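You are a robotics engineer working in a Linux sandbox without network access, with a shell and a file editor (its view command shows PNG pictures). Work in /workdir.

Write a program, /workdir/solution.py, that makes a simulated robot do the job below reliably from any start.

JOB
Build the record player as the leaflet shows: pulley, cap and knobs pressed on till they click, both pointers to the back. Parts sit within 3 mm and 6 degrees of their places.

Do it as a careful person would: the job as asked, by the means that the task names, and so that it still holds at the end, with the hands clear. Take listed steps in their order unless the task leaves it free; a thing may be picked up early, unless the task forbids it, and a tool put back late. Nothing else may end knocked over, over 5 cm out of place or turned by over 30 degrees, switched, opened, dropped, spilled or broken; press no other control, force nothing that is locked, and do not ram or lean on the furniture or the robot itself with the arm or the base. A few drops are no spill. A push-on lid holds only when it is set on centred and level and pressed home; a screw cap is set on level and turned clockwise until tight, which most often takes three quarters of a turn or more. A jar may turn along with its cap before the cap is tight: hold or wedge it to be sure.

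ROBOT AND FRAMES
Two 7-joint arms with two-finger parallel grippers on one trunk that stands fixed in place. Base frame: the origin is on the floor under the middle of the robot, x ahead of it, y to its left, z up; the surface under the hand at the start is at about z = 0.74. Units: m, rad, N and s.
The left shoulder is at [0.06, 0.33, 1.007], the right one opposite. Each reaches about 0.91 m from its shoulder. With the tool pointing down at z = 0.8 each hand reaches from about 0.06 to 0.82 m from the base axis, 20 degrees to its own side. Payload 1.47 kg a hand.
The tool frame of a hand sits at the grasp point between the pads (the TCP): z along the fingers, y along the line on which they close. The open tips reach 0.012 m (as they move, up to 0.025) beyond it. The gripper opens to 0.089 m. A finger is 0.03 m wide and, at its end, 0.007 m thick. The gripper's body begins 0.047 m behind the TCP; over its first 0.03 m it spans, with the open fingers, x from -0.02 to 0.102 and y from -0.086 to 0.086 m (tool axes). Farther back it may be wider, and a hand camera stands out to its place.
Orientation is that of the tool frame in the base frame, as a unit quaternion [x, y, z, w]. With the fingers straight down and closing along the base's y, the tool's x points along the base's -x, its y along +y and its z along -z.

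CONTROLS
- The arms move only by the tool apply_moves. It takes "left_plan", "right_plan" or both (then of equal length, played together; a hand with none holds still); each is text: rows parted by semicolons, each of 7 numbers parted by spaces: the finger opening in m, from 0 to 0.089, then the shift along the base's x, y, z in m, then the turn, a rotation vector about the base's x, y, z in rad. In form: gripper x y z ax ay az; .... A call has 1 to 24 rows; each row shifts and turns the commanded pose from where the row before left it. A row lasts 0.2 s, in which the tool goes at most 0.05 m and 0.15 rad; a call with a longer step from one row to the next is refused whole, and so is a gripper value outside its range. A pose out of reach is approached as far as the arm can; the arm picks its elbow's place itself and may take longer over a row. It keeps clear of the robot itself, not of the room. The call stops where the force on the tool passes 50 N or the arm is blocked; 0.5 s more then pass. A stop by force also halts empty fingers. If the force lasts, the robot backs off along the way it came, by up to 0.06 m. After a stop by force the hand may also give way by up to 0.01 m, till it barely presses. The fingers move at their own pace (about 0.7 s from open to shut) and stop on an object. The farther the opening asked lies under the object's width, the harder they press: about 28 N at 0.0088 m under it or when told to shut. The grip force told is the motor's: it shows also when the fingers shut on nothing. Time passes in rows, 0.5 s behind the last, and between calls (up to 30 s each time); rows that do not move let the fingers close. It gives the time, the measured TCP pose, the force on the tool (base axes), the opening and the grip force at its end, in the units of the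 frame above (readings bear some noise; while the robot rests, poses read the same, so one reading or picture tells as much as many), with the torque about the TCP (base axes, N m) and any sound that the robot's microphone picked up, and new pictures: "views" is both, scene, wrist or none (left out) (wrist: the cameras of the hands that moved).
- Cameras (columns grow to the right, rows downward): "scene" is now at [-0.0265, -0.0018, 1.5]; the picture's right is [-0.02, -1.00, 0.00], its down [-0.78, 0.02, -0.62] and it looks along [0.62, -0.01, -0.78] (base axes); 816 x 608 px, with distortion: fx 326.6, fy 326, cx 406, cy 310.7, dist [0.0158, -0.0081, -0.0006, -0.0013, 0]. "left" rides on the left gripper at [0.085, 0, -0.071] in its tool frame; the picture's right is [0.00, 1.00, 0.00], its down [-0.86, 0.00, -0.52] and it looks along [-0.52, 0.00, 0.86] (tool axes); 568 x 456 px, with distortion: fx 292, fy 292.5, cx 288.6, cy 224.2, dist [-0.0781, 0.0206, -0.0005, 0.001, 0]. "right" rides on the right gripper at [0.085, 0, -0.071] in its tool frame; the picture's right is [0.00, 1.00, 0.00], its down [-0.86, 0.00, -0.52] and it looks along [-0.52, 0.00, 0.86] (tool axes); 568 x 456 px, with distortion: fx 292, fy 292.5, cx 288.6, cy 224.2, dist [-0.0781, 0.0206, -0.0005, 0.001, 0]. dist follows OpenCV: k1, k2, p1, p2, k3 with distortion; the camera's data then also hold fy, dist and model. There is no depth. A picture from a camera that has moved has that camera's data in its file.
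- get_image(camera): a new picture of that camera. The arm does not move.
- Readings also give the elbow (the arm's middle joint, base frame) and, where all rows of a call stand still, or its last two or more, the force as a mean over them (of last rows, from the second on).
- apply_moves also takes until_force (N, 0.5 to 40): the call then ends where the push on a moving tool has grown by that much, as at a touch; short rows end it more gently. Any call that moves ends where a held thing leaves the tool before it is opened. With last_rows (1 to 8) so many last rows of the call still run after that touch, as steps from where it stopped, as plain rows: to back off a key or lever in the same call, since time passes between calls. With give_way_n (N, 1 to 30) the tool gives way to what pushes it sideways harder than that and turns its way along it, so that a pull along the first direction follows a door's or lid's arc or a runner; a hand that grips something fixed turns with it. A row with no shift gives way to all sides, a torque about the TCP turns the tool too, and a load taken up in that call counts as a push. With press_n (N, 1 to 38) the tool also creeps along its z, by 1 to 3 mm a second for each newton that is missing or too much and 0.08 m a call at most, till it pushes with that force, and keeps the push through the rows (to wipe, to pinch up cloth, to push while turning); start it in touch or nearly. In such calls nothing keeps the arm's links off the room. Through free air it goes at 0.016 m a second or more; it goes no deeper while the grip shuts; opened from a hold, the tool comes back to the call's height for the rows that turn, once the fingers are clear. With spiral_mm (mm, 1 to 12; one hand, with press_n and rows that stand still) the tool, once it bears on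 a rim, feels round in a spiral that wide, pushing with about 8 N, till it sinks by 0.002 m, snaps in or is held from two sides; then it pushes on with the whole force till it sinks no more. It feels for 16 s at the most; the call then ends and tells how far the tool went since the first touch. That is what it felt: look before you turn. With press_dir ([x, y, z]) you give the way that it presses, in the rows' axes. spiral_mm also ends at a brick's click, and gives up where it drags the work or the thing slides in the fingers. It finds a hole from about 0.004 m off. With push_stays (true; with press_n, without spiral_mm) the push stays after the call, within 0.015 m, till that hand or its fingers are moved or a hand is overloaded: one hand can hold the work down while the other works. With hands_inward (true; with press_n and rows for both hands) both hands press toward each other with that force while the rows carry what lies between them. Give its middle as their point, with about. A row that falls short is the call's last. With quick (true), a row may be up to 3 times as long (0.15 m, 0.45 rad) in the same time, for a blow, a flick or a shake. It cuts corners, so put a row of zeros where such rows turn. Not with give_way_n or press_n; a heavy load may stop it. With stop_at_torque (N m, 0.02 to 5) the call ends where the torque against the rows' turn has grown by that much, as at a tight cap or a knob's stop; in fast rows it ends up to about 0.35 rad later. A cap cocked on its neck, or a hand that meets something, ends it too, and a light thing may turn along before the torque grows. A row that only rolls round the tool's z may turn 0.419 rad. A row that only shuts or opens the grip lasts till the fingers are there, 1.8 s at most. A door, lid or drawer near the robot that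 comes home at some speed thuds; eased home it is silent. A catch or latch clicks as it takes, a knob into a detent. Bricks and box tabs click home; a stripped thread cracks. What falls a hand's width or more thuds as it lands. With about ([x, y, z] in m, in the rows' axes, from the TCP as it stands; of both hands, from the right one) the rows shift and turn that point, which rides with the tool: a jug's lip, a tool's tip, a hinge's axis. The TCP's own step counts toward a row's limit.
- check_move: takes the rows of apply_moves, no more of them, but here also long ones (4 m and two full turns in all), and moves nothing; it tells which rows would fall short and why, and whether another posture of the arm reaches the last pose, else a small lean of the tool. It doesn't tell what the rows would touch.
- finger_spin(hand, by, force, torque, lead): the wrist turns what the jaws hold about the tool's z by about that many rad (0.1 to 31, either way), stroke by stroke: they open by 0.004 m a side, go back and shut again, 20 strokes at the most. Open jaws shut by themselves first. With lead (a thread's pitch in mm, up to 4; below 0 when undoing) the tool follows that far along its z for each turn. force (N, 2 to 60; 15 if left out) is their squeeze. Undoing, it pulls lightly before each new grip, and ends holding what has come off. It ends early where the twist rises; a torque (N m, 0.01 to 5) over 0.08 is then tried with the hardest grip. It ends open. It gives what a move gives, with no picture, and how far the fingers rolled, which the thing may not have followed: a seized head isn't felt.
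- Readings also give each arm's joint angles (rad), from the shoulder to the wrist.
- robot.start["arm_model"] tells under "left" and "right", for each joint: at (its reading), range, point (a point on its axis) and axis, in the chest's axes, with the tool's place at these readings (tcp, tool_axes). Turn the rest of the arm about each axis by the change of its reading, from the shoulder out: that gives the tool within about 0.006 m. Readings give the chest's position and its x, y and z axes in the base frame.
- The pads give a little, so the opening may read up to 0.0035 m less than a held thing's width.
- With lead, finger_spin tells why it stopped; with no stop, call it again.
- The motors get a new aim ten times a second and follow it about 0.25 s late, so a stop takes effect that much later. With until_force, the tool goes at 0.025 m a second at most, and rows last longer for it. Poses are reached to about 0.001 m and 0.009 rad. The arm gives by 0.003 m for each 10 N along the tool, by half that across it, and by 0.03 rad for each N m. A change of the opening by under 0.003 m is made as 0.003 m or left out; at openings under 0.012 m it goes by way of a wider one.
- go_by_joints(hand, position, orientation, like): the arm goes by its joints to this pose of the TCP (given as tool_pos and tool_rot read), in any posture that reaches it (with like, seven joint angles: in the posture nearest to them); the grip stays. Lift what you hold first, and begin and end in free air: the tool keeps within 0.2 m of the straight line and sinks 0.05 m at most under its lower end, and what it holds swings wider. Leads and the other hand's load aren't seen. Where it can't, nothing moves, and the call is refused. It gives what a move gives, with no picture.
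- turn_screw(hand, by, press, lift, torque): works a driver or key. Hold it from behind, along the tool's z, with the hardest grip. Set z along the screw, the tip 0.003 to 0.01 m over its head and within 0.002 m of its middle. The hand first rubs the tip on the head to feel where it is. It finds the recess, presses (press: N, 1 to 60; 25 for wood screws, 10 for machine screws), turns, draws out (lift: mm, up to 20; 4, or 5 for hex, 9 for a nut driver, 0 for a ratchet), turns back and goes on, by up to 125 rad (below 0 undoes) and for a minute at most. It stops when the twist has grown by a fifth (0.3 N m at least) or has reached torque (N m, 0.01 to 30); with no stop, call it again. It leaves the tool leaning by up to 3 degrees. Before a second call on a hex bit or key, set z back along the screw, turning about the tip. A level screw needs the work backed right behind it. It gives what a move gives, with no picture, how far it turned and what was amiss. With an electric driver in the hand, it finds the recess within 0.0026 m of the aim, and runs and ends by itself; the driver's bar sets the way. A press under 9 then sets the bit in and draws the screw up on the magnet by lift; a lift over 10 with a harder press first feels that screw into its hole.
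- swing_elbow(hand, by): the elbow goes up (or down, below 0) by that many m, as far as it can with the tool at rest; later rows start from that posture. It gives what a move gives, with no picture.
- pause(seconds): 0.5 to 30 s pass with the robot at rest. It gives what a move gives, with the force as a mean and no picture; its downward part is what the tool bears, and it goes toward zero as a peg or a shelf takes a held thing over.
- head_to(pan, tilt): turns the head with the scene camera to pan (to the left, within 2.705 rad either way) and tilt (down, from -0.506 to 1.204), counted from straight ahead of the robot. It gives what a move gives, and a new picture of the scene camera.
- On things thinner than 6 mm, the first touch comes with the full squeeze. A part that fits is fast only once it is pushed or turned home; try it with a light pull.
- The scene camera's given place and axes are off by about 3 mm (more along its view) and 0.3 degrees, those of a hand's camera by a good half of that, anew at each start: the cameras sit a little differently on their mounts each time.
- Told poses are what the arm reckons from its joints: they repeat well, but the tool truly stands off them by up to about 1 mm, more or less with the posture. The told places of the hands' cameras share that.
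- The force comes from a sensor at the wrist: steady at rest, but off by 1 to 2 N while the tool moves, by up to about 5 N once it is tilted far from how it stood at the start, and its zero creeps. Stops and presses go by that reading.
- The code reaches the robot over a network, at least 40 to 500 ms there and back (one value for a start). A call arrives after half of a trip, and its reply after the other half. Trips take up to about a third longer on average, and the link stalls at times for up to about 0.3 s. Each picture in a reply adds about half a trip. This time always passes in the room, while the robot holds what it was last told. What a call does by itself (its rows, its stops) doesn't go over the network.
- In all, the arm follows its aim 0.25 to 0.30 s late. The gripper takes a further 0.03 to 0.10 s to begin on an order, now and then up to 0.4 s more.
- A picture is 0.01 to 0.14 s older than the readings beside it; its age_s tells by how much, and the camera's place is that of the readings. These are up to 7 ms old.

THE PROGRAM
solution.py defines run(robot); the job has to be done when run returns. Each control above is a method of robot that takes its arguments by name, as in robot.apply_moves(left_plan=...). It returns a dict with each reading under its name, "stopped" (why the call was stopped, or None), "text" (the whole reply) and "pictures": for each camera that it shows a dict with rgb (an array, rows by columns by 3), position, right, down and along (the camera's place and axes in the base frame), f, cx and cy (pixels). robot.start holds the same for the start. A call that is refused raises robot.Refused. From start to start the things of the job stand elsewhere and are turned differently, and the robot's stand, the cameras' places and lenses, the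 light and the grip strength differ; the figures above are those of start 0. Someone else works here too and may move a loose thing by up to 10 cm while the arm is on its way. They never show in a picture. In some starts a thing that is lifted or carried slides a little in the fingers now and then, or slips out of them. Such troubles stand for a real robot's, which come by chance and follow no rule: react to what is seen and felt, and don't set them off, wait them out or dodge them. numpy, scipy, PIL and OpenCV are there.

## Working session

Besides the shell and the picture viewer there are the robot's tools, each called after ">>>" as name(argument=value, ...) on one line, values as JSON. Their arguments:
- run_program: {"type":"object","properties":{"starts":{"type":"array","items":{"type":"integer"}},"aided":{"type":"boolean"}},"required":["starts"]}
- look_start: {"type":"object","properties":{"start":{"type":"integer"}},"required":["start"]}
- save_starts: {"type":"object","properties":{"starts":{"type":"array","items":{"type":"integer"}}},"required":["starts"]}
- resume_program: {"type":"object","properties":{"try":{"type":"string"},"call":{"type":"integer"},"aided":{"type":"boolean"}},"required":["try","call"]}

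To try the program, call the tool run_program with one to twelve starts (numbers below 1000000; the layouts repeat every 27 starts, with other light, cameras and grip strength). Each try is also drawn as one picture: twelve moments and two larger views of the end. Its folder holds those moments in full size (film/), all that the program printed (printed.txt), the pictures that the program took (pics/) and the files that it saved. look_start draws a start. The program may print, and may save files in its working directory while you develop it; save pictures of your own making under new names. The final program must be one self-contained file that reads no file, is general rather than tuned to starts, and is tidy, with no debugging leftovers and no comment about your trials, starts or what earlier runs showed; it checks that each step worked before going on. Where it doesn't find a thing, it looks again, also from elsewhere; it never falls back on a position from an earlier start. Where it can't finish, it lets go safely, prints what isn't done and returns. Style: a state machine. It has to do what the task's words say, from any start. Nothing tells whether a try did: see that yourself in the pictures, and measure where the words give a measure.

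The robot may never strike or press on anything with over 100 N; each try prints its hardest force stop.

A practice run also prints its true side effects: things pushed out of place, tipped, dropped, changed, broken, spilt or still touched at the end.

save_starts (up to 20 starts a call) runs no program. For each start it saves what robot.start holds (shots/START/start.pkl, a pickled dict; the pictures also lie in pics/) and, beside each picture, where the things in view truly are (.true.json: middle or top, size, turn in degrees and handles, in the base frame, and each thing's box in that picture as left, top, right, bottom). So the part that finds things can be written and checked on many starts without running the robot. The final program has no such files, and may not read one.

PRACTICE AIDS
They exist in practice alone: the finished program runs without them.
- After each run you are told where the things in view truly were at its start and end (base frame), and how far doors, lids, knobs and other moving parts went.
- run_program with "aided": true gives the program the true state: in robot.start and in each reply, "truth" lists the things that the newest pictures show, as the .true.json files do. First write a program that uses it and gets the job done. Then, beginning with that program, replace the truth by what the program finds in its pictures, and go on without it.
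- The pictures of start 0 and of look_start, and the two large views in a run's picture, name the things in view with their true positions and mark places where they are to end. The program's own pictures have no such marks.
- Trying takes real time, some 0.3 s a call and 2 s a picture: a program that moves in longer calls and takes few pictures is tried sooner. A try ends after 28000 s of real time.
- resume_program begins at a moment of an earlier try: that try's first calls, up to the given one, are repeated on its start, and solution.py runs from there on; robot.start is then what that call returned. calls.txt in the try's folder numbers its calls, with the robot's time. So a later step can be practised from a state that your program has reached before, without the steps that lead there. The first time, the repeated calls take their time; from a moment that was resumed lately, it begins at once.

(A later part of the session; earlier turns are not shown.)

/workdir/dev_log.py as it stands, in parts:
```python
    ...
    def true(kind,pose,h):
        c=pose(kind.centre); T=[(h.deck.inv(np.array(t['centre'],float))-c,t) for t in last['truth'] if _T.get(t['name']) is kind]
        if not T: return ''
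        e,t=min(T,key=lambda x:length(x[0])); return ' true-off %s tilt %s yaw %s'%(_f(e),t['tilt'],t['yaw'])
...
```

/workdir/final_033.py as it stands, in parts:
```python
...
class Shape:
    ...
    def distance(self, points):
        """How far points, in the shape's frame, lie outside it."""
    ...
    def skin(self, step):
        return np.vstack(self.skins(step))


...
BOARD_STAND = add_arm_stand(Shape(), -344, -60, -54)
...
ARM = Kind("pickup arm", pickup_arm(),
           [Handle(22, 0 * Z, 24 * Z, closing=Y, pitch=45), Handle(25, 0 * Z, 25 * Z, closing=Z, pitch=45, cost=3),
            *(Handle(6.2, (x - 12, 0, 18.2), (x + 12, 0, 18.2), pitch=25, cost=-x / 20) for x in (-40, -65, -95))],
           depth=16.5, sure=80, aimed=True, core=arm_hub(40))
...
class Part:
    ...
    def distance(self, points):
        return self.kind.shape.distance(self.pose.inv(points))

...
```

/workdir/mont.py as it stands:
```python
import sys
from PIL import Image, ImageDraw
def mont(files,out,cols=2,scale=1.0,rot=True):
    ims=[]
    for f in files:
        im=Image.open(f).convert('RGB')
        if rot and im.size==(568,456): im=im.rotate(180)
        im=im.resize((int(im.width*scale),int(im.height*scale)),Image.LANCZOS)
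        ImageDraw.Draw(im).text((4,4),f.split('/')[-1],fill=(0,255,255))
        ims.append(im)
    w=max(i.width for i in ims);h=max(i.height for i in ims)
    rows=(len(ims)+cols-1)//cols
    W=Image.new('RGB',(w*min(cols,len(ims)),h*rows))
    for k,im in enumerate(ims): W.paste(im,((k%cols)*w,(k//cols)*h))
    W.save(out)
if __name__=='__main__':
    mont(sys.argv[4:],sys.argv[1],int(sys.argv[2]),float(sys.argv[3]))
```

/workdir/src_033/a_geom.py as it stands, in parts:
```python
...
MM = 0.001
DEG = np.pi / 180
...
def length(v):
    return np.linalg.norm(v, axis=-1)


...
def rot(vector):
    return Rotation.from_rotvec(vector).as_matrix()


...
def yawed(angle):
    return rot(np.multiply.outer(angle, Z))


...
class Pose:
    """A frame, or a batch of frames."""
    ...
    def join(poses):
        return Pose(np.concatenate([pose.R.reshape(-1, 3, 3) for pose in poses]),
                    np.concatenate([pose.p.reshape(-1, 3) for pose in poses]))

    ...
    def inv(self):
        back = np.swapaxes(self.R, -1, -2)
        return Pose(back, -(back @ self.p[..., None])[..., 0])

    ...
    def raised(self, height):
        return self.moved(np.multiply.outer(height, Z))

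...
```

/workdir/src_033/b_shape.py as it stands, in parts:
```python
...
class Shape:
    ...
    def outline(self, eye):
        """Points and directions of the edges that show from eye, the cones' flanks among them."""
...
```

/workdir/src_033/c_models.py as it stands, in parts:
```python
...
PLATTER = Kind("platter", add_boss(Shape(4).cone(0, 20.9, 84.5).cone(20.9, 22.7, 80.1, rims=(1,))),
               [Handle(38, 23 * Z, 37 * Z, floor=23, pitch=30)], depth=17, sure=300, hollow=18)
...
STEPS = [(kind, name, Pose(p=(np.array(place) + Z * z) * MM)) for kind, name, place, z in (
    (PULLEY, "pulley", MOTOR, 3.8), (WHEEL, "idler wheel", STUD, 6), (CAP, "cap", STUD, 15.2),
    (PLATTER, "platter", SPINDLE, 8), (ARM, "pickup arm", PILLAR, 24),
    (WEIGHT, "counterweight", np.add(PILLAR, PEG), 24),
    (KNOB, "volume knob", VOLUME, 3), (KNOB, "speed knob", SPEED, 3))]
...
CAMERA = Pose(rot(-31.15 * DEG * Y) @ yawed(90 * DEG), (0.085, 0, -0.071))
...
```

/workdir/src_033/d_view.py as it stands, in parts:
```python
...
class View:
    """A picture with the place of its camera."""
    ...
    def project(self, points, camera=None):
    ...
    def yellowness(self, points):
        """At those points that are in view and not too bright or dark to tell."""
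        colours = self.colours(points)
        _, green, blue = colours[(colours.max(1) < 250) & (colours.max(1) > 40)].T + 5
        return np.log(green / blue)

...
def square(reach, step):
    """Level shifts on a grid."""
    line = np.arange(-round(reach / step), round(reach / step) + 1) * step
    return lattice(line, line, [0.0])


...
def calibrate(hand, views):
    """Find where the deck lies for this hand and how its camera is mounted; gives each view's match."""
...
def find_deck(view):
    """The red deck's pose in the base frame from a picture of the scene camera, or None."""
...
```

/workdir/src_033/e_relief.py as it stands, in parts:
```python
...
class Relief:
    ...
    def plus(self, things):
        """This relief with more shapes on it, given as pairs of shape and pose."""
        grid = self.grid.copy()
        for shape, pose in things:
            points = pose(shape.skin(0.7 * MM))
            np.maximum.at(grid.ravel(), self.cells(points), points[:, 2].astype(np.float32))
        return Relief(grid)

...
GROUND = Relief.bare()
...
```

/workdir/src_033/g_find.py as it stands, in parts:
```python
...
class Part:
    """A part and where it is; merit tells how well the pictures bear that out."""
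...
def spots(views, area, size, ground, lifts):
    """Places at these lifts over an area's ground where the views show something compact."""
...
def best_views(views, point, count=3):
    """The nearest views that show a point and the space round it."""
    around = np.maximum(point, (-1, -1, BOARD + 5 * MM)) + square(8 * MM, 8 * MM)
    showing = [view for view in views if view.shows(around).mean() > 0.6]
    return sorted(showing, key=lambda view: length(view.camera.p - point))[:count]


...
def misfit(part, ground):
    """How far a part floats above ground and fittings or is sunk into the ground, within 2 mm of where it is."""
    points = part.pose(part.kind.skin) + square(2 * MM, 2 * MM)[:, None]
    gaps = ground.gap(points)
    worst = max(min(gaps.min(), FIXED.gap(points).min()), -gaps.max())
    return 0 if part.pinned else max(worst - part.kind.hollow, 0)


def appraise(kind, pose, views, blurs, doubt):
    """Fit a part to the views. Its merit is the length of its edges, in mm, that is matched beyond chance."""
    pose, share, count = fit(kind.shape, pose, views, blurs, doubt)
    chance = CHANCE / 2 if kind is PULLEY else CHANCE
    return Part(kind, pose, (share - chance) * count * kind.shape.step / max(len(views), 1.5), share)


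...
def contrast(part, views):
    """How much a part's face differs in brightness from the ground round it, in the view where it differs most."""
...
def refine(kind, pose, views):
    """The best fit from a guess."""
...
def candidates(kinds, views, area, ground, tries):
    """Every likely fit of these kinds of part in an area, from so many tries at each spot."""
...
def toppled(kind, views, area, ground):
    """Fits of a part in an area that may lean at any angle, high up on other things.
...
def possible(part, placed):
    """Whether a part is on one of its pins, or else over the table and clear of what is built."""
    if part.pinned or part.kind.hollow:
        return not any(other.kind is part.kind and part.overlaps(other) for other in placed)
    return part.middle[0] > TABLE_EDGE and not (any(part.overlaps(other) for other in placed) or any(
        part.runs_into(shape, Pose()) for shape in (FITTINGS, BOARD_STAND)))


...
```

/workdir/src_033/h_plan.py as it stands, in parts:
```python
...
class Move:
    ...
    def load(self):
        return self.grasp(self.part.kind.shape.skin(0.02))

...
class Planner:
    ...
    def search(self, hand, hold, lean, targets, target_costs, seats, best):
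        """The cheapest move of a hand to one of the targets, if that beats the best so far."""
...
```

```bash
cd /workdir && cat src/b_shape.py src/e_relief.py; cat xlib2.py | head -80; python - <<'E'
import json,glob
for s in (20,):
    for f in glob.glob(f'shots/{s}/pics/*scene*.true.json'):
        t=json.load(open(f)); t=t['things'] if isinstance(t,dict) else t
        for x in t: print(x['name'],x['centre'],x.get('yaw'),x.get('tilt'))
E
```

```text
# ------------------------------------------------------------------ shapes

class Shape:
    """A rigid thing made of cones and blocks, with the edges that show in a picture.

    It is described in mm and kept in m; step is the spacing of the points on its edges.
    """

    def __init__(self, step=1.5):
        self.step = step
        self.points, self.tangents = np.zeros((0, 3)), np.zeros((0, 3))
        self.frames, self.origins = np.zeros((0, 3, 3)), np.zeros((0, 3))
        self.halves, self.tapers = np.zeros((0, 3)), np.zeros((0, 2))
        self.flanks = np.zeros((0, 2))

    def _edge(self, points, tangents):
        self.points = np.vstack([self.points, points * MM])
        self.tangents = np.vstack([self.tangents, np.broadcast_to(tangents, points.shape)])

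    def _solid(self, frame, origin, half, radius=1e4, slope=0.0):
        self.frames = np.vstack([self.frames, [frame]])
        self.origins = np.vstack([self.origins, np.array(origin) * MM])
        self.halves = np.vstack([self.halves, np.array(half) * MM])
        self.tapers = np.vstack([self.tapers, [radius * MM, slope]])

    def _stations(self, span, step):
        count = int(span / (step or self.step) + 0.63)
        return (np.arange(count) + 0.5) / max(count, 1)

    def ring(self, radius, z, at=(0, 0, 0), frame=np.eye(3), step=None):
        turn = 2 * np.pi * self._stations(2 * np.pi * radius, step)
        c, s, one = np.cos(turn), np.sin(turn), np.ones(len(turn))
        self._edge(np.c_[radius * c, radius * s, z * one] @ frame.T + at, np.c_[-s, c, 0 * one] @ frame.T)
        return self

    def line(self, *corners, step=None):
        corners = np.array(corners, float)
        for a, b in zip(corners, corners[1:]):
            self._edge(a + self._stations(length(b - a), step)[:, None] * (b - a), unit(b - a))
        return self

    def cone(self, z0, z1, r0, r1=None, at=(0, 0, 0), frame=np.eye(3), rims=(0, 1), step=None):
        r1 = r0 if r1 is None else r1
        for z, r in np.array([(z0, r0), (z1, r1)])[list(rims)]:
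            self.ring(r, z, at, frame, step)
        along = (self._stations(z1 - z0, step) - 0.5) * (z1 - z0) * MM
        self.flanks = np.vstack([self.flanks, np.c_[np.full(len(along), len(self.origins)), along]])
        widest = max(r0, r1)
        self._solid(frame, frame[:, 2] * (z0 + z1) / 2 + at, (widest, widest, (z1 - z0) / 2),
                    (r0 + r1) / 2, (r1 - r0) / (z1 - z0))
        return self

    def pin(self, z0, z1, radius, chamfer, at=(0, 0, 0)):
        self.cone(z0, z1 - chamfer, radius, at=at)
        return self.cone(z1 - chamfer, z1, radius, radius - chamfer, at=at, rims=(1,))

    def block(self, xs, ys, zs, drawn=True, step=None):
        low, high = np.sort([xs, ys, zs], axis=1).T
        middle, half = (low + high) / 2, (high - low) / 2
        self._solid(np.eye(3), middle, half)
        for k in range(3 if drawn else 0):
            for signs in ((1, 1, 1), (1, 1, -1), (1, -1, 1), (1, -1, -1)):
                end = middle + np.roll(signs, k) * half
                self.line(end, end - 2 * half[k] * np.eye(3)[k], step=step)
        return self

    def _local(self, points):
        return (points - self.origins[:, None]) @ self.frames

    def hides(self, points, eye):
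        """Which points lie behind this shape as seen from eye, all in the shape's frame."""
        start = self._local(points)
        way = self._local(eye[None]) - start + 1e-12
        half = self.halves[:, None] - 0.2 * MM
        a, b = (-half - start) / way, (half - start) / way
        enter, leave = np.maximum(np.minimum(a, b).max(2), 0), np.minimum(np.maximum(a, b).min(2), 1)
        r = self.tapers[:, :1] - 0.2 * MM + self.tapers[:, 1:] * start[..., 2]
        dr = self.tapers[:, 1:] * way[..., 2]
        qa = (way[..., :2] ** 2).sum(2) - dr ** 2
        qb = (way[..., :2] * start[..., :2]).sum(2) - r * dr
        qc = (start[..., :2] ** 2).sum(2) - r ** 2
        t = np.array([enter, leave, np.clip(-qb / (qa + 1e-15), enter, leave)])
        return ((enter < leave) & (((qa * t + 2 * qb) * t + qc).min(0) < 0)).any(0)

    def outline(self, eye):
        """Points and directions of the edges that show from eye, the cones' flanks among them."""
        index, z = self.flanks[:, 0].astype(int), self.flanks[:, 1]
        frames, (radius, slope) = self.frames[index], self.tapers[index].T
        seen = self._local(eye[None])[index, 0]
        spread = np.arccos(np.clip((radius + slope * seen[:, 2]) / (length(seen[:, :2]) + 1e-9), -1, 1))
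        points, tangents = [self.points], [self.tangents]
        for turn in (heading(seen) + spread, heading(seen) - spread):
            c, s, r = np.cos(turn), np.sin(turn), radius + slope * z
            points.append(np.einsum("sij,sj->si", frames, np.c_[r * c, r * s, z]) + self.origins[index])
            tangents.append(np.einsum("sij,sj->si", frames, np.c_[slope * c, slope * s, np.ones(len(z))]))
        points, tangents = np.vstack(points), np.vstack(tangents)
        shown = ~self.hides(points, eye)
        return points[shown], tangents[shown]

    @lru_cache(maxsize=None)
    def sketch(self, direction):
        """64 points of the outline, and their directions, as seen from afar."""
        points, tangents = self.outline(np.array(direction, float))
        picked = np.linspace(0, len(points) - 1, 64).round().astype(int)
        return np.array([points[picked], tangents[picked]])

    def distance(self, points):
        """How far points, in the shape's frame, lie outside it."""
        local = self._local(points)
        over = np.abs(local) - self.halves[:, None]
        flank = length(local[..., :2]) - self.tapers[:, :1]
        side = np.maximum(length(np.maximum(over[..., :2], 0)), flank)
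        outside = np.hypot(side, np.maximum(over[..., 2], 0))
        return np.where(outside > 0, outside, np.maximum(over.max(2), flank)).min(0)

    @lru_cache(maxsize=None)
    def skins(self, step):
        """For each solid, points all over its surface, at most step apart."""
        def span(half):
            return np.linspace(-half, half, int(np.ceil(2 * half / step)) + 1)

        skins = []
        for frame, origin, half, (radius, slope) in zip(self.frames, self.origins, self.halves, self.tapers):
            if radius > 1:
                faces = [lattice(*[(-h, h) if i == k else span(h) for i, h in enumerate(half)]) for k in range(3)]
            else:
                turn, z = combinations(span(np.pi * half[0]) / half[0], span(half[2]))
                ends = lattice(span(half[0]), span(half[1]), (-half[2], half[2]))
                r = radius + slope * z
                faces = [np.c_[r * np.cos(turn), r * np.sin(turn), z],
                         ends[length(ends[:, :2]) < radius + slope * ends[:, 2]]]
            skins.append(np.unique(np.vstack(faces), axis=0) @ frame.T + origin)
        return skins

    def skin(self, step):
        return np.vstack(self.skins(step))


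# ------------------------------------------------------- what is in the way

class Relief:
    """The height of everything round the plinth, on a grid of 1 mm."""

    CORNER, SIZE = np.array([-0.45, -0.7]), np.array([900, 1400])

    def __init__(self, grid):
        self.grid, self.widened = grid, {}

    @classmethod
    def bare(cls):
        """Table, board and plinth, and the room behind them that is left to the leaflet."""
        x, y = np.meshgrid(*(cls.CORNER[k] + np.arange(cls.SIZE[k]) * MM for k in range(2)), indexing="ij", sparse=True)
        grid = np.full(cls.SIZE, TABLE, np.float32)
        for origin, half in zip(BASES.origins[::-1], BASES.halves[::-1]):
            grid[(np.abs(x - origin[0]) <= half[0]) & (np.abs(y - origin[1]) <= half[1])] = origin[2] + half[2]
        leaflet = (x > 0.2) * (np.abs(y) < 0.3) * np.minimum(0.03 + 3 * (x - 0.2), 0.275)
        return cls(grid + leaflet.astype(np.float32))

    def cells(self, points):
        index = np.clip((points[..., :2] - self.CORNER) / MM + 0.5, 0, self.SIZE - 1).astype(np.int32)
        return index[..., 0] * self.SIZE[1] + index[..., 1]

    def plus(self, things):
        """This relief with more shapes on it, given as pairs of shape and pose."""
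        grid = self.grid.copy()
        for shape, pose in things:
            points = pose(shape.skin(0.7 * MM))
            np.maximum.at(grid.ravel(), self.cells(points), points[:, 2].astype(np.float32))
        return Relief(grid)

    def height(self, points, within=0):
        """The greatest height within so many mm of each point."""
        if within not in self.widened:
            form = cv2.MORPH_ELLIPSE if within < 6 else cv2.MORPH_RECT
            kernel = cv2.getStructuringElement(form, (2 * within + 1,) * 2)
            self.widened[within] = cv2.dilate(self.grid, kernel) if within else self.grid
        return self.widened[within].take(self.cells(points))

    def levels(self, points):
        """The two commonest heights under the points."""
        heights, counts = np.unique(self.height(points), return_counts=True)
        return heights[np.argsort(-counts)[:2]]

    def gap(self, points, within=0):
        """How far the nearest point of each set lies above the relief."""
        return (points[..., 2] - self.height(points, within)).min(-1)


GROUND = Relief.bare()
FIXED = GROUND.plus([(FITTINGS, Pose()), (BOARD_STAND, Pose())])
def tool(az,pitch=0.,roll=0.):
    """az: heading of the camera side; pitch>0 lifts the camera side"""
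    return rz(az)@ry(-pitch)@rx(roll)@np.diag([1.,-1,-1])
SH={'left':np.array([0.06,0.33,1.007]),'right':np.array([0.06,-0.33,1.007])}
class Y(X):
    def __init__(s,robot):
        X.__init__(s,robot); 
        st=robot.start if 'arm_model' in robot.start else None
        s.arm={h:Arm(robot.start,h) for h in('left','right')}
    def solve(s,h,p,R):
        a=s.arm[h]; sg=1 if h=='right' else -1
        b=np.arctan2(p[1]-SH[h][1],p[0]-SH[h][0])*sg
        seeds=[[b+d,0.3,-d*0.7,1.6,j5,1.3,j7] for j7 in(-2,0,2) for d in(0,-0.6,0.6) for j5 in (0,)]+[[b,0.6,0,1.8,j5,-0.5,j7] for j7 in(-2,0,2) for j5 in(0,)]
        q,e,P=a.ik(np.array(p),R,seeds,margin=0.12)
        cost=1e3*(e>1e-3)+0.3*abs(q[:,2])+0.3*abs(q[:,4])+0.5*np.maximum(0,abs(q[:,6])-2.3)-3*P[:,3,2]
        i=np.argmin(cost)
        return q[i] if e[i]<1e-3 else None
    def jump(s,h,p,R):
        q=s.solve(h,p,R)
        if q is None: print('no ik',h,p); return False
        try:
            s.last=s.r.go_by_joints(hand=h,position=[float(v) for v in p],orientation=[float(v) for v in Rot.from_matrix(R).as_quat()],like=[float(v) for v in q])
        except s.r.Refused as e:
            print('refused',e); return False
        return True
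    def reach(s,h,p,R,zs=0.97,**kw):
        p=np.array(p,float)
        if s.solve(h,p,R) is None: print('no ik',h,p); return False
        p0,R0=s.pose(h)
        if p0[2]<zs-0.005: s.go(h,[p0[0],p0[1],zs])
        if not s.jump(h,[p[0],p[1],max(zs,p[2])],R): return False
        s.go(h,p,R,**kw); return True
    def view(s,h,target,dist,az,pitch,name,off=0.2):
        R=tool(np.radians(az),np.radians(pitch))
        d=R@CAM_R@np.array([0,-np.sin(off),np.cos(off)])
        p=np.array(target)-d*dist-R@CAM_P
        if s.reach(h,p,R):
            s.shot(h,name); print(name,np.round(p,3))
def tipz(w): return 0.012+np.sqrt(0.0547**2-(0.035-(0.089-w)/2)**2)-0.04204
OFF={'left':np.array([1.3,0.9,0.1])*1e-3,'right':np.array([-0.7,-0.9,-0.1])*1e-3}
class W(Y):
    def __init__(s,robot):
        if 'arm_model' not in robot.start:
            robot.start['arm_model']=pickle.load(open('/workdir/shots/23/start.pkl','rb'))['arm_model']
        Y.__init__(s,robot)
    def say(s,h,tag=''):
        r=s.last; extra=[l for l in r['text'].split('\n') if not l.startswith(('left_','right_','chest','head','time_s')) and 'allow a turn' not in l]
        print(tag,'t=%.1f'%r['time_s'],'p',r[h+'_tool_pos'],'F',r[h+'_contact_force'],'T',r[h+'_torque'],'w',r[h+'_width'],r[h+'_finger_force'],r['stopped'],extra,flush=True)
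    def tcp(s,h,point,R,u,v,w):
        """tool position that has the true point at pad place (u, v behind the tip)"""
        return np.array(point)-OFF[h]-R@np.array([u,0,tipz(w)-v])
    def truth(s,name):
        r=s.r.get_image(camera='scene')
        for t in r['truth']['things'] if isinstance(r['truth'],dict) else r['truth']:
            if t['name'] in name: print('   TRUE',t['name'],t['centre'],t['yaw'],t['tilt'])
    def down(s,h,d,f,step=0.003,**kw):
        n=int(np.ceil(d/step)); return s.rows(h,[[s.w[h],0,0,-d/n,0,0,0]]*n,until_force=f,**kw)
    def up(s,h,d):
        p,R=s.pose(h); return s.go(h,p+[0,0,d])
class U(W):
    def say(s,h,tag=''):
        r=s.last
        print(tag,'t=%.1f'%r['time_s'],'p',r[h+'_tool_pos'],'F',r[h+'_contact_force'],'T',r[h+'_torque'],'w',r[h+'_width'],r[h+'_finger_force'],(r['stopped'] or '')[12:90],r.get('heard',''),[v for k,v in r.items() if 'first touch' in k] or '',flush=True)
    def pick(s,h,foot,R,w,v=-0.002,u=0,name=None):
        s.grip(h,min(0.089,w+0.014)); p=s.tcp(h,foot,R,u,v,w)
        s.reach(h,p+[0,0,0.03],R); s.go(h,p); s.say(h,'at'); s.grip(h,0); s.say(h,'closed'); s.up(h,0.08); s.last=s.r.pause(seconds=0.5); s.say(h,'lifted')
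        if name: s.shot(h,name)
    def seat(s,h,top,R,w,v=-0.002,u=0,off=(0,0),press=10,name=None,spiral=4):
        p=s.tcp(h,top,R,u,v,w)
        s.reach(h,p+[off[0],off[1],0.03],R); s.go(h,p+[off[0],off[1],0.004])
        if name: s.shot(h,name)
        s.down(h,0.03,2,0.002); s.say(h,'touch depth %.1f'%(1e3*(p[2]-s.pose(h)[0][2])))
        s.rows(h,[[0]*7]*3,press_n=press,spiral_mm=spiral,press_dir=[0,0,-1]); s.say(h,'spiral depth %.1f'%(1e3*(p[2]-s.pose(h)[0][2])))
    def free(s,h,w):
        s.grip(h,w+0.008); s.say(h,'opened'); s.up(h,0.06)
    def push(s,h,top,R,f=25):
        s.grip(h,0); p=s.tcp(h,top,R,0,0,0)
        s.go(h,p+[0,0,0.008],R); s.down(h,0.02,2,0.002); s.say(h,'tip on top %.4f'%(s.pose(h)[0][2]-p[2]+top[2]))
        for k in range(14):
            s.rows(h,[[0,0,0,-0.0012,0,0,0]]); s.say(h,'  push %.4f'%(s.pose(h)[0][2]-p[2]+top[2]))
idler wheel [0.372, -0.249, 0.753] -90.0 26
platter [0.62, 0.346, 0.77] 104.0 0
pickup arm [0.627, -0.427, 0.754] -116.0 2
counterweight [0.674, -0.222, 0.758] 81.0 0
motor pulley [0.428, -0.285, 0.757] -71.0 90
idler cap [0.42, 0.056, 0.756] 10.0 0
pointer knob [0.527, 0.215, 0.76] -149.0 0
pointer knob [0.575, 0.205, 0.76] 57.0 0
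record player plinth [0.577, -0.025, 0.804] -90.0 0
grey job board [0.547, -0.025, 0.759] -90.0 0
```

```bash
cd /workdir && for d in runs/*_start128 runs/*_start155 runs/*_start182 runs/034_start209; do echo $d; grep -h "pickup arm" $d/log.txt 2>/dev/null | grep -E "CARRY pickup|PLAN pickup|SEAT pickup" | cut -c1-190 | head -4; done; echo; echo ALL CARRY offs gt 3mm; grep -H "CARRY .* -> S" runs/0[1-3]*/log.txt | python3 -c "
import sys,re
n=0;k=0
for l in sys.stdin:
    m=re.search(r'true-off \(([-\d.]+),([-\d.]+),([-\d.]+)\)',l)
    if not m: continue
    n+=1; v=[float(x) for x in m.groups()]
    if (v[0]**2+v[1]**2+v[2]**2)**.5>3: k+=1; print(l.strip()[5:170])
print(n,k)
"
```

```text
runs/018_start128
runs/023_start155
#216 t335 PLAN pickup arm -> PICK right SEAT w22 take (-26.5,0.0,-0.1) put (0.0,1.5,-0.0) at (66.0,-100.0,24.0) lean 0 cost 0.3 grasp (0.0,-0.0,-8.7) cpu 2
#226 t350 CARRY pickup arm -> SEAT width 22.0 true-off (-1.0,-0.5,-0.7) tilt 0 yaw -90.0 cpu 0
#229 t355 SEAT pickup arm -> CHECK end (0.4,0.3,0.4) cpu 0
runs/031_start182
#367 t567 PLAN pickup arm -> PICK right SEAT w22 take (-26.4,0.0,-0.1) put (-0.0,1.6,-0.0) at (66.0,-100.0,24.0) lean 0 cost 0.3 grasp (0.0,0.0,-8.8) cpu 3
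#377 t584 CARRY pickup arm TROUBLE carrying failed: DEV DROP
#398 t612 PLAN pickup arm -> PICK right stage w6 take (-31.2,-0.0,-15.0) put (-11.3,-0.4,48.3) at (8.9,-265.8,-54.9) lean 28 cost 29.1 grasp (95.0,5.5,-3.5) cpu 1
#408 t628 CARRY pickup arm -> STAGE width 6.8 true-off (-0.6,0.1,-0.8) tilt 28 yaw -102.0 cpu 0
runs/034_start209
#227 t335 PLAN pickup arm -> PICK right SEAT w22 take (-26.5,0.0,-0.0) put (-0.0,1.6,-0.0) at (66.0,-100.0,24.0) lean 0 cost 0.3 grasp (0.0,0.0,-8.8) cpu 2
#237 t349 CARRY pickup arm -> SEAT width 21.6 true-off (8.8,-15.0,-14.5) tilt 16 yaw -76.0 cpu 0
#240 t354 SEAT pickup arm -> CHECK end (8.8,-6.5,1.5) cpu 0
#266 t402 PLAN pickup arm -> PICK right stage w6 take (44.9,0.0,-0.0) put (4.2,80.3,-24.4) at (-167.4,200.0,89.8) lean 98 cost 60.0 grasp (104.9,-0.0,-10.0) cpu 1

ALL CARRY offs gt 3mm
020_start132/log.txt:#215 t395 CARRY pickup arm -> SEAT width 21.9 true-off (0.8,-1.4,-5.3) tilt 7 yaw -89.0 cpu 0
022_start138/log.txt:#129 t215 CARRY pulley -> SEAT width 12.9 true-off (-1.2,0.9,-3.1) tilt 1 yaw 163.0 cpu 0
022_start138/log.txt:#289 t468 CARRY idler wheel -> SEAT width 42.8 true-off (-2.5,1.0,-4.3) tilt 1 yaw 45.0 cpu 0
022_start138/log.txt:#455 t710 CARRY cap -> STAGE width 13.6 true-off (2.2,0.4,-2.5) tilt 114 yaw -55.0 cpu 0
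022_start138/log.txt:#547 t862 CARRY cap -> STAGE width 13.1 true-off (1.1,-2.3,-3.0) tilt 24 yaw 154.0 cpu 0
022_start138/log.txt:#573 t911 CARRY cap -> SEAT width 13.6 true-off (-2.3,0.2,-3.2) tilt 1 yaw 151.0 cpu 0
022_start138/log.txt:#707 t1124 CARRY speed knob -> SEAT width 22.1 true-off (-0.6,1.5,-3.7) tilt 1 yaw -88.0 cpu 0
022_start138/log.txt:#746 t1176 CARRY volume knob -> SEAT width 22.1 true-off (0.5,1.3,-3.2) tilt 1 yaw -86.0 cpu 0
022_start140/log.txt:#153 t268 CARRY idler wheel -> SEAT width 43.2 true-off (-0.5,-1.2,-3.1) tilt 0 yaw -32.0 cpu 0
022_start144/log.txt:#233 t435 CARRY platter -> SEAT width 37.2 true-off (0.6,-0.0,-4.6) tilt 1 yaw -30.0 cpu 0
022_start144/log.txt:#265 t507 CARRY pickup arm -> SEAT width 22.0 true-off (-0.4,0.8,-4.0) tilt 4 yaw -91.0 cpu 0
023_start154/log.txt:#260 t447 CARRY platter -> SEAT width 37.8 true-off (0.2,-0.2,-3.7) tilt 0 yaw -13.0 cpu 0
026_start149/log.txt:#272 t442 CARRY pickup arm -> SEAT width 21.9 true-off (0.7,-1.1,-4.7) tilt 4 yaw -88.0 cpu 0
026_start160/log.txt:#446 t617 CARRY volume knob -> SEAT width 21.6 true-off (2.5,-0.9,1.7) tilt 1 yaw -89.0 cpu 0
027_start166/log.txt:#330 t568 CARRY cap -> SEAT width 14.0 true-off (0.9,3.9,1.3) tilt 6 yaw 123.0 cpu 0
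028_start169/log.txt:#88 t178 CARRY pulley -> STAGE width 18.5 true-off (-1.0,-0.1,-6.3) tilt 92 yaw 77.0 cpu 0
028_start169/log.txt:#111 t216 CARRY pulley -> STAGE width 12.8 true-off (-0.2,-0.8,-3.6) tilt 8 yaw -162.0 cpu 0
030_start177/log.txt:#272 t405 CARRY platter -> SEAT width 37.6 true-off (-0.3,-0.8,-5.1) tilt 1 yaw -121.0 cpu 0
030_start177/log.txt:#314 t470 CARRY pickup arm -> SEAT width 22.0 true-off (-0.0,-0.8,-6.2) tilt 6 yaw -88.0 cpu 0
031_start184/log.txt:#275 t444 CARRY cap -> SEAT width 13.6 true-off (1.7,-0.2,2.5) tilt 5 yaw -7.0 cpu 0
034_start204/log.txt:#376 t549 CARRY pickup arm -> SEAT width 22.0 true-off (-1.1,0.5,-5.3) tilt 5 yaw -91.0 cpu 0
034_start209/log.txt:#237 t349 CARRY pickup arm -> SEAT width 21.6 true-off (8.8,-15.0,-14.5) tilt 16 yaw -76.0 cpu 0
674 22
```

```bash
cd /workdir && cat src/a_geom.py && cat > t50.py <<'E'
from final_033 import *
pose=Pose(yawed(-26.5*DEG)@rot(1.6*DEG*Y),np.array([105.6,-424.4,-71.1])*MM)
print(pose(np.array([-0.159,0,0.015]))*1e3)
for dz in range(0,36,3):
    pts=pose.raised(dz*MM)(ARM.shape.skin(1*MM))
    print(dz, round(BOARD_STAND.distance(pts).min()*1e3,1))
E
python t50.py
```

```text
"""Builds the record player of the leaflet, by sight and touch.

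All places are kept in the frame of the deck: its origin is the middle of the plinth's top,
x points to the back and z up. Each hand learns where that frame lies, and how its camera is
mounted, from pictures of the plinth. Parts are found by fitting their known shapes to the
edges in the pictures. The state machine at the end of the file takes the leaflet's steps in
order and checks each of them.
"""
from collections import Counter
from enum import Enum
from functools import cached_property, lru_cache

import cv2
import numpy as np
from scipy.ndimage import maximum_filter
from scipy.spatial.transform import Rotation

MM = 0.001
DEG = np.pi / 180
X, Y, Z = np.eye(3)


# ---------------------------------------------------------------- geometry

def length(v):
    return np.linalg.norm(v, axis=-1)


def unit(v):
    return v / np.maximum(length(v), 1e-12)[..., None]


def rot(vector):
    return Rotation.from_rotvec(vector).as_matrix()


def rotvec(matrix):
    return Rotation.from_matrix(matrix).as_rotvec()


def yawed(angle):
    return rot(np.multiply.outer(angle, Z))


def heading(v):
    return np.arctan2(v[..., 1], v[..., 0])


def wrap(angle):
    return (angle + np.pi) % (2 * np.pi) - np.pi


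def angle_between(a, b):
    return np.arccos(np.clip((unit(a) * unit(b)).sum(-1), -1, 1))


def combinations(*lists):
    """Every combination of the lists' values, as one flat array for each list."""
    return [grid.ravel() for grid in np.meshgrid(*lists, indexing="ij")]


def lattice(*lists):
    """Every combination of the lists' values, one in each row."""
    return np.column_stack(combinations(*lists))


def tool_turn(azimuth, pitch=0.0, roll=0.0):
    """Fingers down and camera side towards azimuth; pitch lifts that side, roll lifts one finger."""
    angles = np.stack(np.broadcast_arrays(azimuth, roll + np.pi, pitch), -1)
    return Rotation.from_euler("ZXY", angles).as_matrix()


def tool_angles(R):
    """Azimuth, pitch and roll of a tool orientation."""
    return (np.arctan2(R[..., 0, 1], -R[..., 1, 1]), np.arctan2(R[..., 2, 0], -R[..., 2, 2]),
            -np.arcsin(np.clip(R[..., 2, 1], -1, 1)))


class Pose:
    """A frame, or a batch of frames."""

    def __init__(self, R=np.eye(3), p=np.zeros(3)):
        R, p = np.asarray(R, float), np.asarray(p, float)
        batch = np.broadcast_shapes(R.shape[:-2], p.shape[:-1])
        self.R, self.p = np.broadcast_to(R, batch + (3, 3)), np.broadcast_to(p, batch + (3,))

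    def __matmul__(self, other):
        return Pose(self.R @ other.R, (self.R @ other.p[..., None])[..., 0] + self.p)

    def __call__(self, points):
        if np.ndim(points) == 1:
            return self.R @ points + self.p
        return points @ np.swapaxes(self.R, -1, -2) + self.p[..., None, :]

    def __getitem__(self, index):
        return Pose(self.R[index], self.p[index])

    def __len__(self):
        return len(self.p)

    @staticmethod
    def join(poses):
        return Pose(np.concatenate([pose.R.reshape(-1, 3, 3) for pose in poses]),
                    np.concatenate([pose.p.reshape(-1, 3) for pose in poses]))

    @property
    def inv(self):
        back = np.swapaxes(self.R, -1, -2)
        return Pose(back, -(back @ self.p[..., None])[..., 0])

    @property
    def axis(self):
        return self.R[..., 2]

    @property
    def yaw(self):
        return heading(self.R[..., 0])

    @property
    def tilt(self):
        return angle_between(self.axis, Z)

    def moved(self, shift, turn=None):
        return Pose(self.R if turn is None else rot(turn) @ self.R, self.p + shift)

    def raised(self, height):
        return self.moved(np.multiply.outer(height, Z))

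    def minus(self, other):
        """The shift and the turn that take the other pose to this one."""
        return np.concatenate([self.p - other.p, rotvec(self.R @ other.inv.R)], -1)
[ -36.26426448 -353.66908689  -51.66630772]
0 1.0
3 0.2
6 0.1
9 0.0
12 0.0
15 0.0
18 0.0
21 0.0
24 2.4
27 3.4
30 4.2
33 6.5
```

```bash
cd /workdir && cat > replay.py <<'E'
import json,glob,os
from PIL import Image
def load(S,run):
    class H:
        def __init__(s,side): s.side=side; s.mount=S.np.zeros(6); s.tint=0.0; s.width=0.0888
    np=S.np
    files=sorted(glob.glob(run+'/pics/*.png'))
    def pic(f):
        d=json.load(open(f[:-4]+'.json')); d['rgb']=np.array(Image.open(f).convert('RGB')); return d
    scene=[f for f in files if 'scene' in f and '000_' not in f][0]
    deck=S.find_deck(S.View(pic(scene)))
    hands={s:H(s) for s in('left','right')}
    def view(f,width=0.0888):
        d=pic(f); h=hands['left' if 'left' in f else 'right']
        R=np.array([d['right'],d['down'],d['along']]).T; u,_,vt=np.linalg.svd(R)
        h.told=S.Pose(u@vt,d['position'])@S.CAMERA.inv; h.width=width
        return S.View(d,h)
    for s in hands:
        h=hands[s]; h.deck=deck; vs=[]
        for f in [f for f in files if s in f and '000_' not in f][:5]:
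            vs.append(view(f))
            if len(vs)==1: S.calibrate(h,vs)
        print(s,np.round(S.calibrate(h,vs),2)); deck=h.deck
        vs=[view(f) for f in [f for f in files if s in f and '000_' not in f][5:10]]
        h.tint=np.median(np.concatenate([v.yellowness(S.square(0.38,0.02)*(0.3,1,0)+S.BOARD*S.Z) for v in vs]))
    return hands,view,{int(os.path.basename(f)[:3]):f for f in files if '000_' not in f and 'scene' not in f}
E
cat src/*.py > cur.py
cat > t51.py <<'E'
import cur as S, replay
from cur import *
hands,view,files=replay.load(S,'runs/033_start209')
def f(v,k=1e3): return '('+','.join('%.1f'%(x*k) for x in v)+')'
placed=[Part(k,s) for k,n,s in STEPS[:4]]
ground=GROUND.plus([(PLATTER.shape,STEPS[3][2])])
for lo,hi in ((305,358),(363,405),(409,451)):
    vs=[view(files[k]) for k in files if lo<=k<=hi]
    print('survey',lo,hi,[f(v.camera.p[:2]) for v in vs])
    area=np.array([(0.05,0.2),(-0.26,-0.1)])
    sp=spots(vs,area,12*MM,ground,[18*MM]); print(' spots',[f(s) for s in sp],[len(best_views(vs,s)) for s in sp])
    for name,found in (('cand',candidates({ARM},vs,area,ground,5)),('topp',toppled(ARM,vs,area,ground))):
        for p in sorted(found,key=lambda p:-p.merit)[:4]:
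            print(' ',name,f(p.pose.p),'tilt %.0f yaw %.0f merit %.0f share %.2f misfit %.1f'%(p.pose.tilt/DEG,p.pose.yaw/DEG,p.merit,p.share,misfit(p,ground)*1e3),possible(p,placed))
E
python t51.py; grep -h "SEAT .* -> CHECK" runs/0[1-3]*/log.txt | python3 -c "
import sys,re
v=[]
for l in sys.stdin:
    m=re.search(r'SEAT (.*) -> CHECK end \(([-\d.]+),([-\d.]+),([-\d.]+)\)',l)
    if m: v.append((round((float(m[2])**2+float(m[3])**2)**.5,1),m[1],m[4]))
print(len(v),sorted(v)[-15:])"
```

```text
left [0.66 0.74 0.73 0.66 0.67]
right [0.69 0.54 0.69 0.58 0.69]
survey 305 358 ['(115.8,-72.0)', '(38.8,-0.9)', '(40.8,-199.1)', '(11.5,-400.6)', '(-7.8,-560.1)', '(-198.4,-559.1)', '(-177.9,-388.5)', '(-204.4,-233.7)', '(-13.6,-214.0)', '(-64.1,-673.4)', '(175.8,275.3)', '(155.5,435.0)', '(-34.6,435.5)', '(-15.1,264.6)', '(-74.4,105.2)', '(78.1,85.3)']
 spots ['(50.0,-242.0,-42.0)', '(50.0,-212.0,-42.0)', '(65.0,-101.0,18.0)', '(95.0,-137.0,18.0)', '(101.0,-197.0,-42.0)', '(113.0,-137.0,-42.0)', '(152.0,-167.0,-53.0)'] [3, 3, 3, 3, 3, 3, 3]
  cand (55.6,-221.1,-49.8) tilt 94 yaw -163 merit -0 share 0.18 misfit 34.6 True
  cand (46.4,-226.4,-48.2) tilt 84 yaw -164 merit -0 share 0.17 misfit 6.8 True
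  cand (65.1,-101.6,26.2) tilt 173 yaw -102 merit -0 share 0.22 misfit 7.8 False
  cand (100.7,-198.9,-37.3) tilt 174 yaw 9 merit -0 share 0.21 misfit 11.2 True
  topp (165.4,-176.3,-63.3) tilt 63 yaw 21 merit 1 share 0.31 misfit 4.9 True
  topp (31.4,-209.1,-45.0) tilt 171 yaw -157 merit -0 share 0.17 misfit 13.7 True
  topp (36.7,-216.0,-53.9) tilt 83 yaw 23 merit -0 share 0.10 misfit 12.3 True
  topp (62.3,-115.0,15.6) tilt 55 yaw 91 merit -0 share 0.13 misfit 15.0 False
survey 363 405 ['(53.1,228.7)', '(31.2,390.4)', '(-162.7,392.7)', '(-142.3,222.3)', '(-199.5,60.9)', '(-7.0,39.8)', '(-60.3,502.0)', '(52.8,-227.0)', '(31.1,-389.5)', '(-161.9,-390.6)', '(-142.0,-220.2)', '(-199.9,-60.2)', '(-9.9,-40.8)', '(-62.1,-501.8)']
 spots ['(50.0,-209.0,-42.0)', '(65.0,-101.0,18.0)', '(95.0,-203.0,-42.0)', '(95.0,-140.0,18.0)', '(122.0,-122.0,-42.0)', '(146.0,-173.0,-53.0)'] [3, 3, 3, 2, 0, 3]
  cand (55.4,-220.8,-52.8) tilt 88 yaw -163 merit -0 share 0.18 misfit 32.6 True
  cand (65.0,-99.7,24.8) tilt 178 yaw -78 merit -0 share 0.20 misfit 32.9 False
  cand (65.5,-100.0,0.8) tilt 1 yaw -78 merit -0 share 0.18 misfit 27.8 False
  cand (65.3,-100.2,0.9) tilt 1 yaw -99 merit -0 share 0.18 misfit 21.7 False
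  topp (63.8,-97.0,30.5) tilt 178 yaw -79 merit -0 share 0.19 misfit 26.4 False
  topp (63.7,-97.0,30.5) tilt 178 yaw -79 merit -0 share 0.18 misfit 26.5 False
  topp (64.7,-99.0,26.5) tilt 164 yaw -30 merit -0 share 0.23 misfit 56.3 False
  topp (78.5,-119.0,6.1) tilt 67 yaw -55 merit -0 share 0.15 misfit 26.3 True
survey 409 451 ['(118.5,-353.5)', '(98.7,-513.7)', '(-91.3,-513.7)', '(-71.8,-343.0)', '(-131.0,-182.8)', '(60.0,-163.8)', '(8.5,-623.9)', '(167.6,250.1)', '(178.2,411.0)', '(-11.6,410.7)', '(8.7,239.8)', '(-50.7,79.6)', '(108.0,61.0)', '(87.2,520.5)']
 spots ['(50.0,-218.0,-42.0)', '(50.0,-179.0,-42.0)', '(68.0,-110.0,18.0)', '(107.0,-143.0,-42.0)', '(140.0,-197.0,-42.0)', '(200.0,-164.0,-53.0)'] [3, 3, 3, 3, 1, 1]
  cand (165.4,-181.8,-54.7) tilt 93 yaw 18 merit 8 share 0.37 misfit 4.5 True
  cand (65.9,-100.2,23.9) tilt 180 yaw -97 merit -0 share 0.21 misfit 29.8 False
  cand (66.4,-100.3,24.0) tilt 178 yaw -78 merit -0 share 0.20 misfit 29.3 False
  cand (101.1,-200.7,-36.7) tilt 179 yaw -27 merit -0 share 0.24 misfit 57.0 True
  topp (32.6,-216.4,-69.0) tilt 10 yaw 42 merit -0 share 0.12 misfit 11.0 True
  topp (20.0,-208.4,-61.5) tilt 53 yaw 44 merit -0 share 0.11 misfit 18.7 True
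  topp (28.9,-202.1,-52.2) tilt 121 yaw 21 merit -0 share 0.12 misfit 14.1 True
  topp (44.3,-244.7,-9.5) tilt 154 yaw 70 merit -0 share 0.16 misfit 19.2 True
510 [(2.2, 'idler wheel', '0.2'), (2.2, 'pulley', '1.0'), (2.3, 'idler wheel', '0.6'), (2.3, 'platter', '-1.1'), (2.3, 'platter', '1.9'), (2.3, 'pulley', '0.4'), (2.5, 'cap', '1.0'), (2.5, 'idler wheel', '1.0'), (2.5, 'pulley', '-2.6'), (2.5, 'volume knob', '1.7'), (2.8, 'idler wheel', '1.5'), (2.9, 'speed knob', '1.4'), (3.3, 'counterweight', '2.4'), (3.6, 'idler wheel', '13.7'), (10.9, 'pickup arm', '1.5')]
```

```bash
cd /workdir && P=runs/033_start209/pics; python mont.py v/m209b.png 3 0.9 $P/305_right.png $P/308_right.png $P/313_right.png $P/332_right.png $P/386_right.png $P/389_right.png $P/402_right.png $P/424_right.png $P/409_right.png
```

```text
(no output)
```

View /workdir/v/m209b.png

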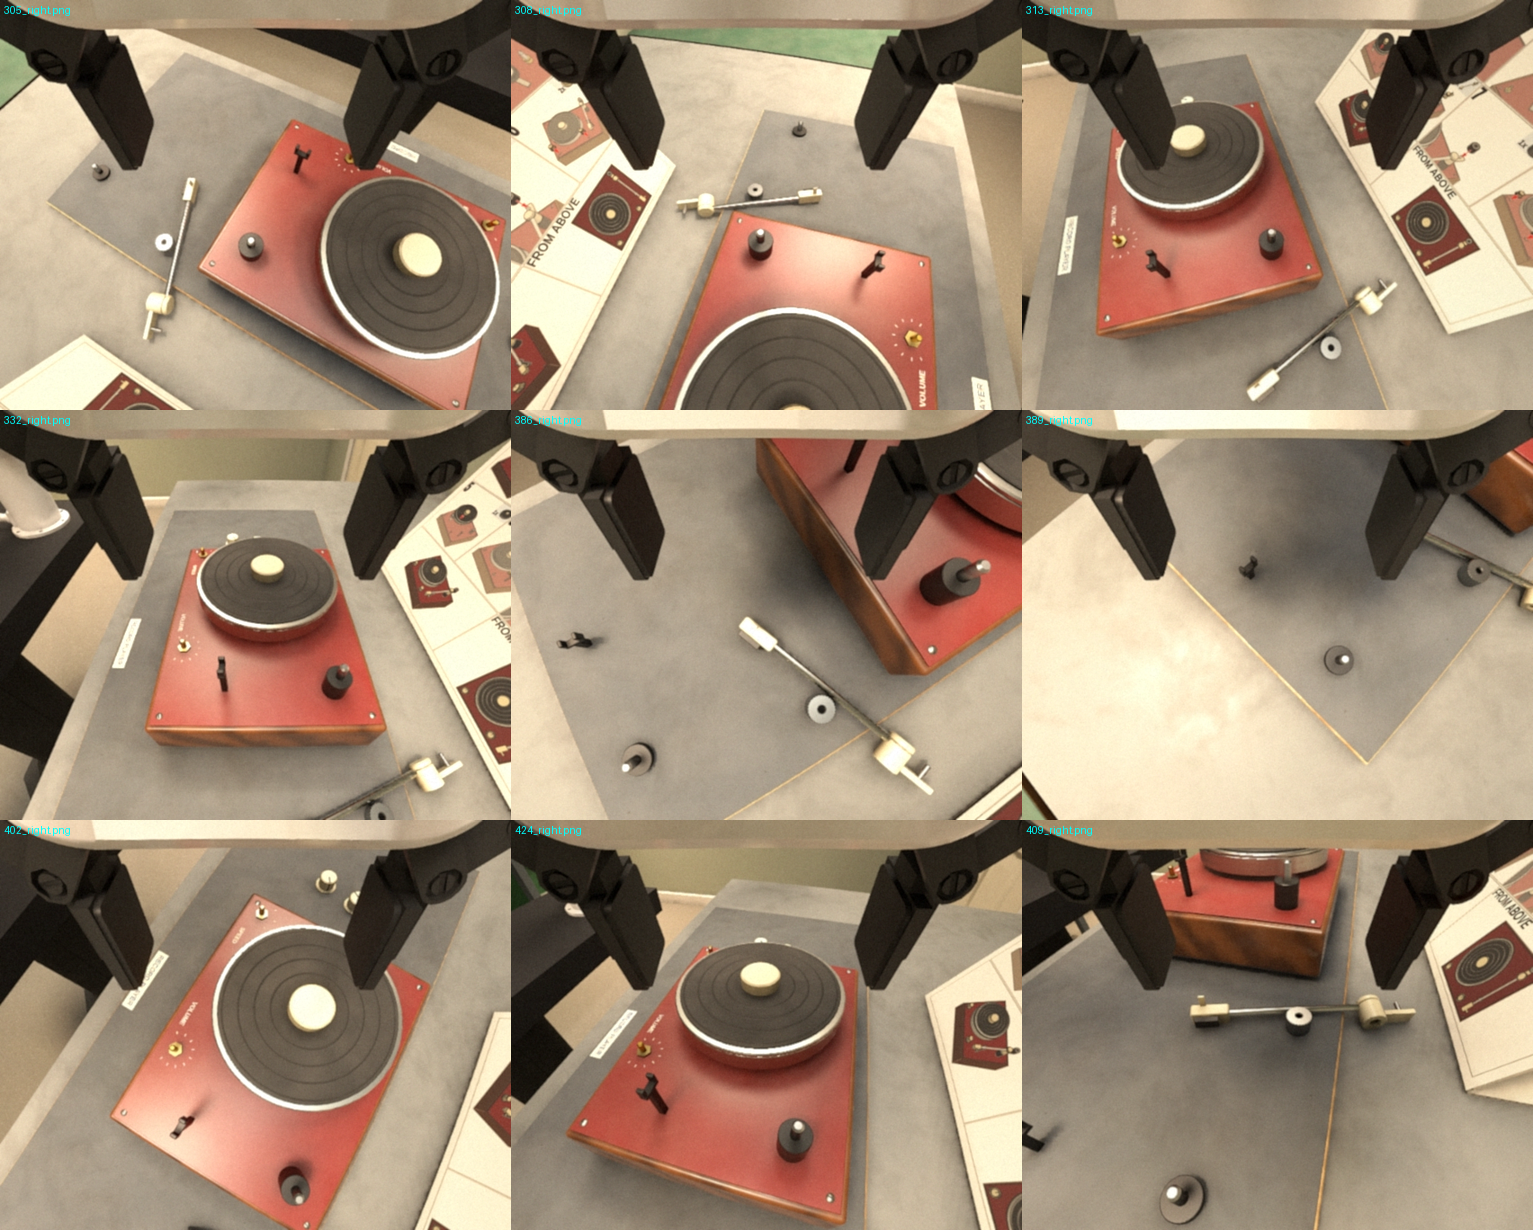

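```bash
cd /workdir && cat > t52.py <<'E'
import cur as S, replay
from cur import *
from PIL import Image
hands,view,files=replay.load(S,'runs/033_start209')
def f(v,k=1e3): return '('+','.join('%.1f'%(x*k) for x in v)+')'
ground=GROUND.plus([(PLATTER.shape,STEPS[3][2])])
def show(p): print(f(p.pose.p),'tilt %.0f yaw %.0f merit %.0f share %.2f misfit %.1f'%(p.pose.tilt/DEG,p.pose.yaw/DEG,p.merit,p.share,misfit(p,ground)*1e3))
vs=[view(files[k]) for k in (386,409,291,305,313)]
best=None
for dx in (-6,0,6):
  for dy in (-6,0,6):
    pose=Pose(yawed(18*DEG)@rot(-90*DEG*X)@rot(0*Z),np.array([165+dx,-182+dy,-57])*MM)
    p=refine(ARM,pose,vs)
    if not best or p.merit>best.merit: best=p
show(best)
for k in (386,409,291,305,313,308,332,288,296):
    v=view(files[k]); print(k,'%.2f'%appraise(ARM,best.pose,[v],(2,1.5,1),(0.7*MM,0.7*DEG)).share, round(length(v.camera.p-best.middle),3),round(contrast(best,[v]),2))
ims=[]
for v in vs[:4]:
    im=cv2.resize(v.rgb,None,fx=3,fy=3,interpolation=cv2.INTER_CUBIC)
    pts,_=ARM.shape.outline(best.pose.inv(v.camera.p)); px=(v.project(best.pose(pts))+0.5)*3
    for x,y in px: cv2.circle(im,(int(x),int(y)),1,(255,0,255),-1)
    c=px.mean(0).astype(int); im=np.pad(im,((400,400),(400,400),(0,0)))
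    ims.append(im[c[1]+400-300:c[1]+400+300,c[0]+400-380:c[0]+400+380])
Image.fromarray(np.vstack([np.hstack(ims[:2]),np.hstack(ims[2:])])).save('v/o209.png')
import pickle; pickle.dump((best.pose.R.copy(),best.pose.p.copy()),open('p209.pkl','wb'))
E
python t52.py
```

```text
left [0.66 0.74 0.73 0.66 0.67]
right [0.69 0.54 0.69 0.58 0.69]
(166.9,-179.1,-58.8) tilt 87 yaw 21 merit 110 share 0.46 misfit 22.4
386 0.43 0.252 0.37
409 0.45 0.255 0.53
291 0.51 0.337 0.33
305 0.48 0.34 0.28
313 0.48 0.333 0.4
308 0.56 0.372 0.28
332 0.40 0.344 0.34
288 0.52 0.341 0.28
296 0.48 0.358 0.32
```

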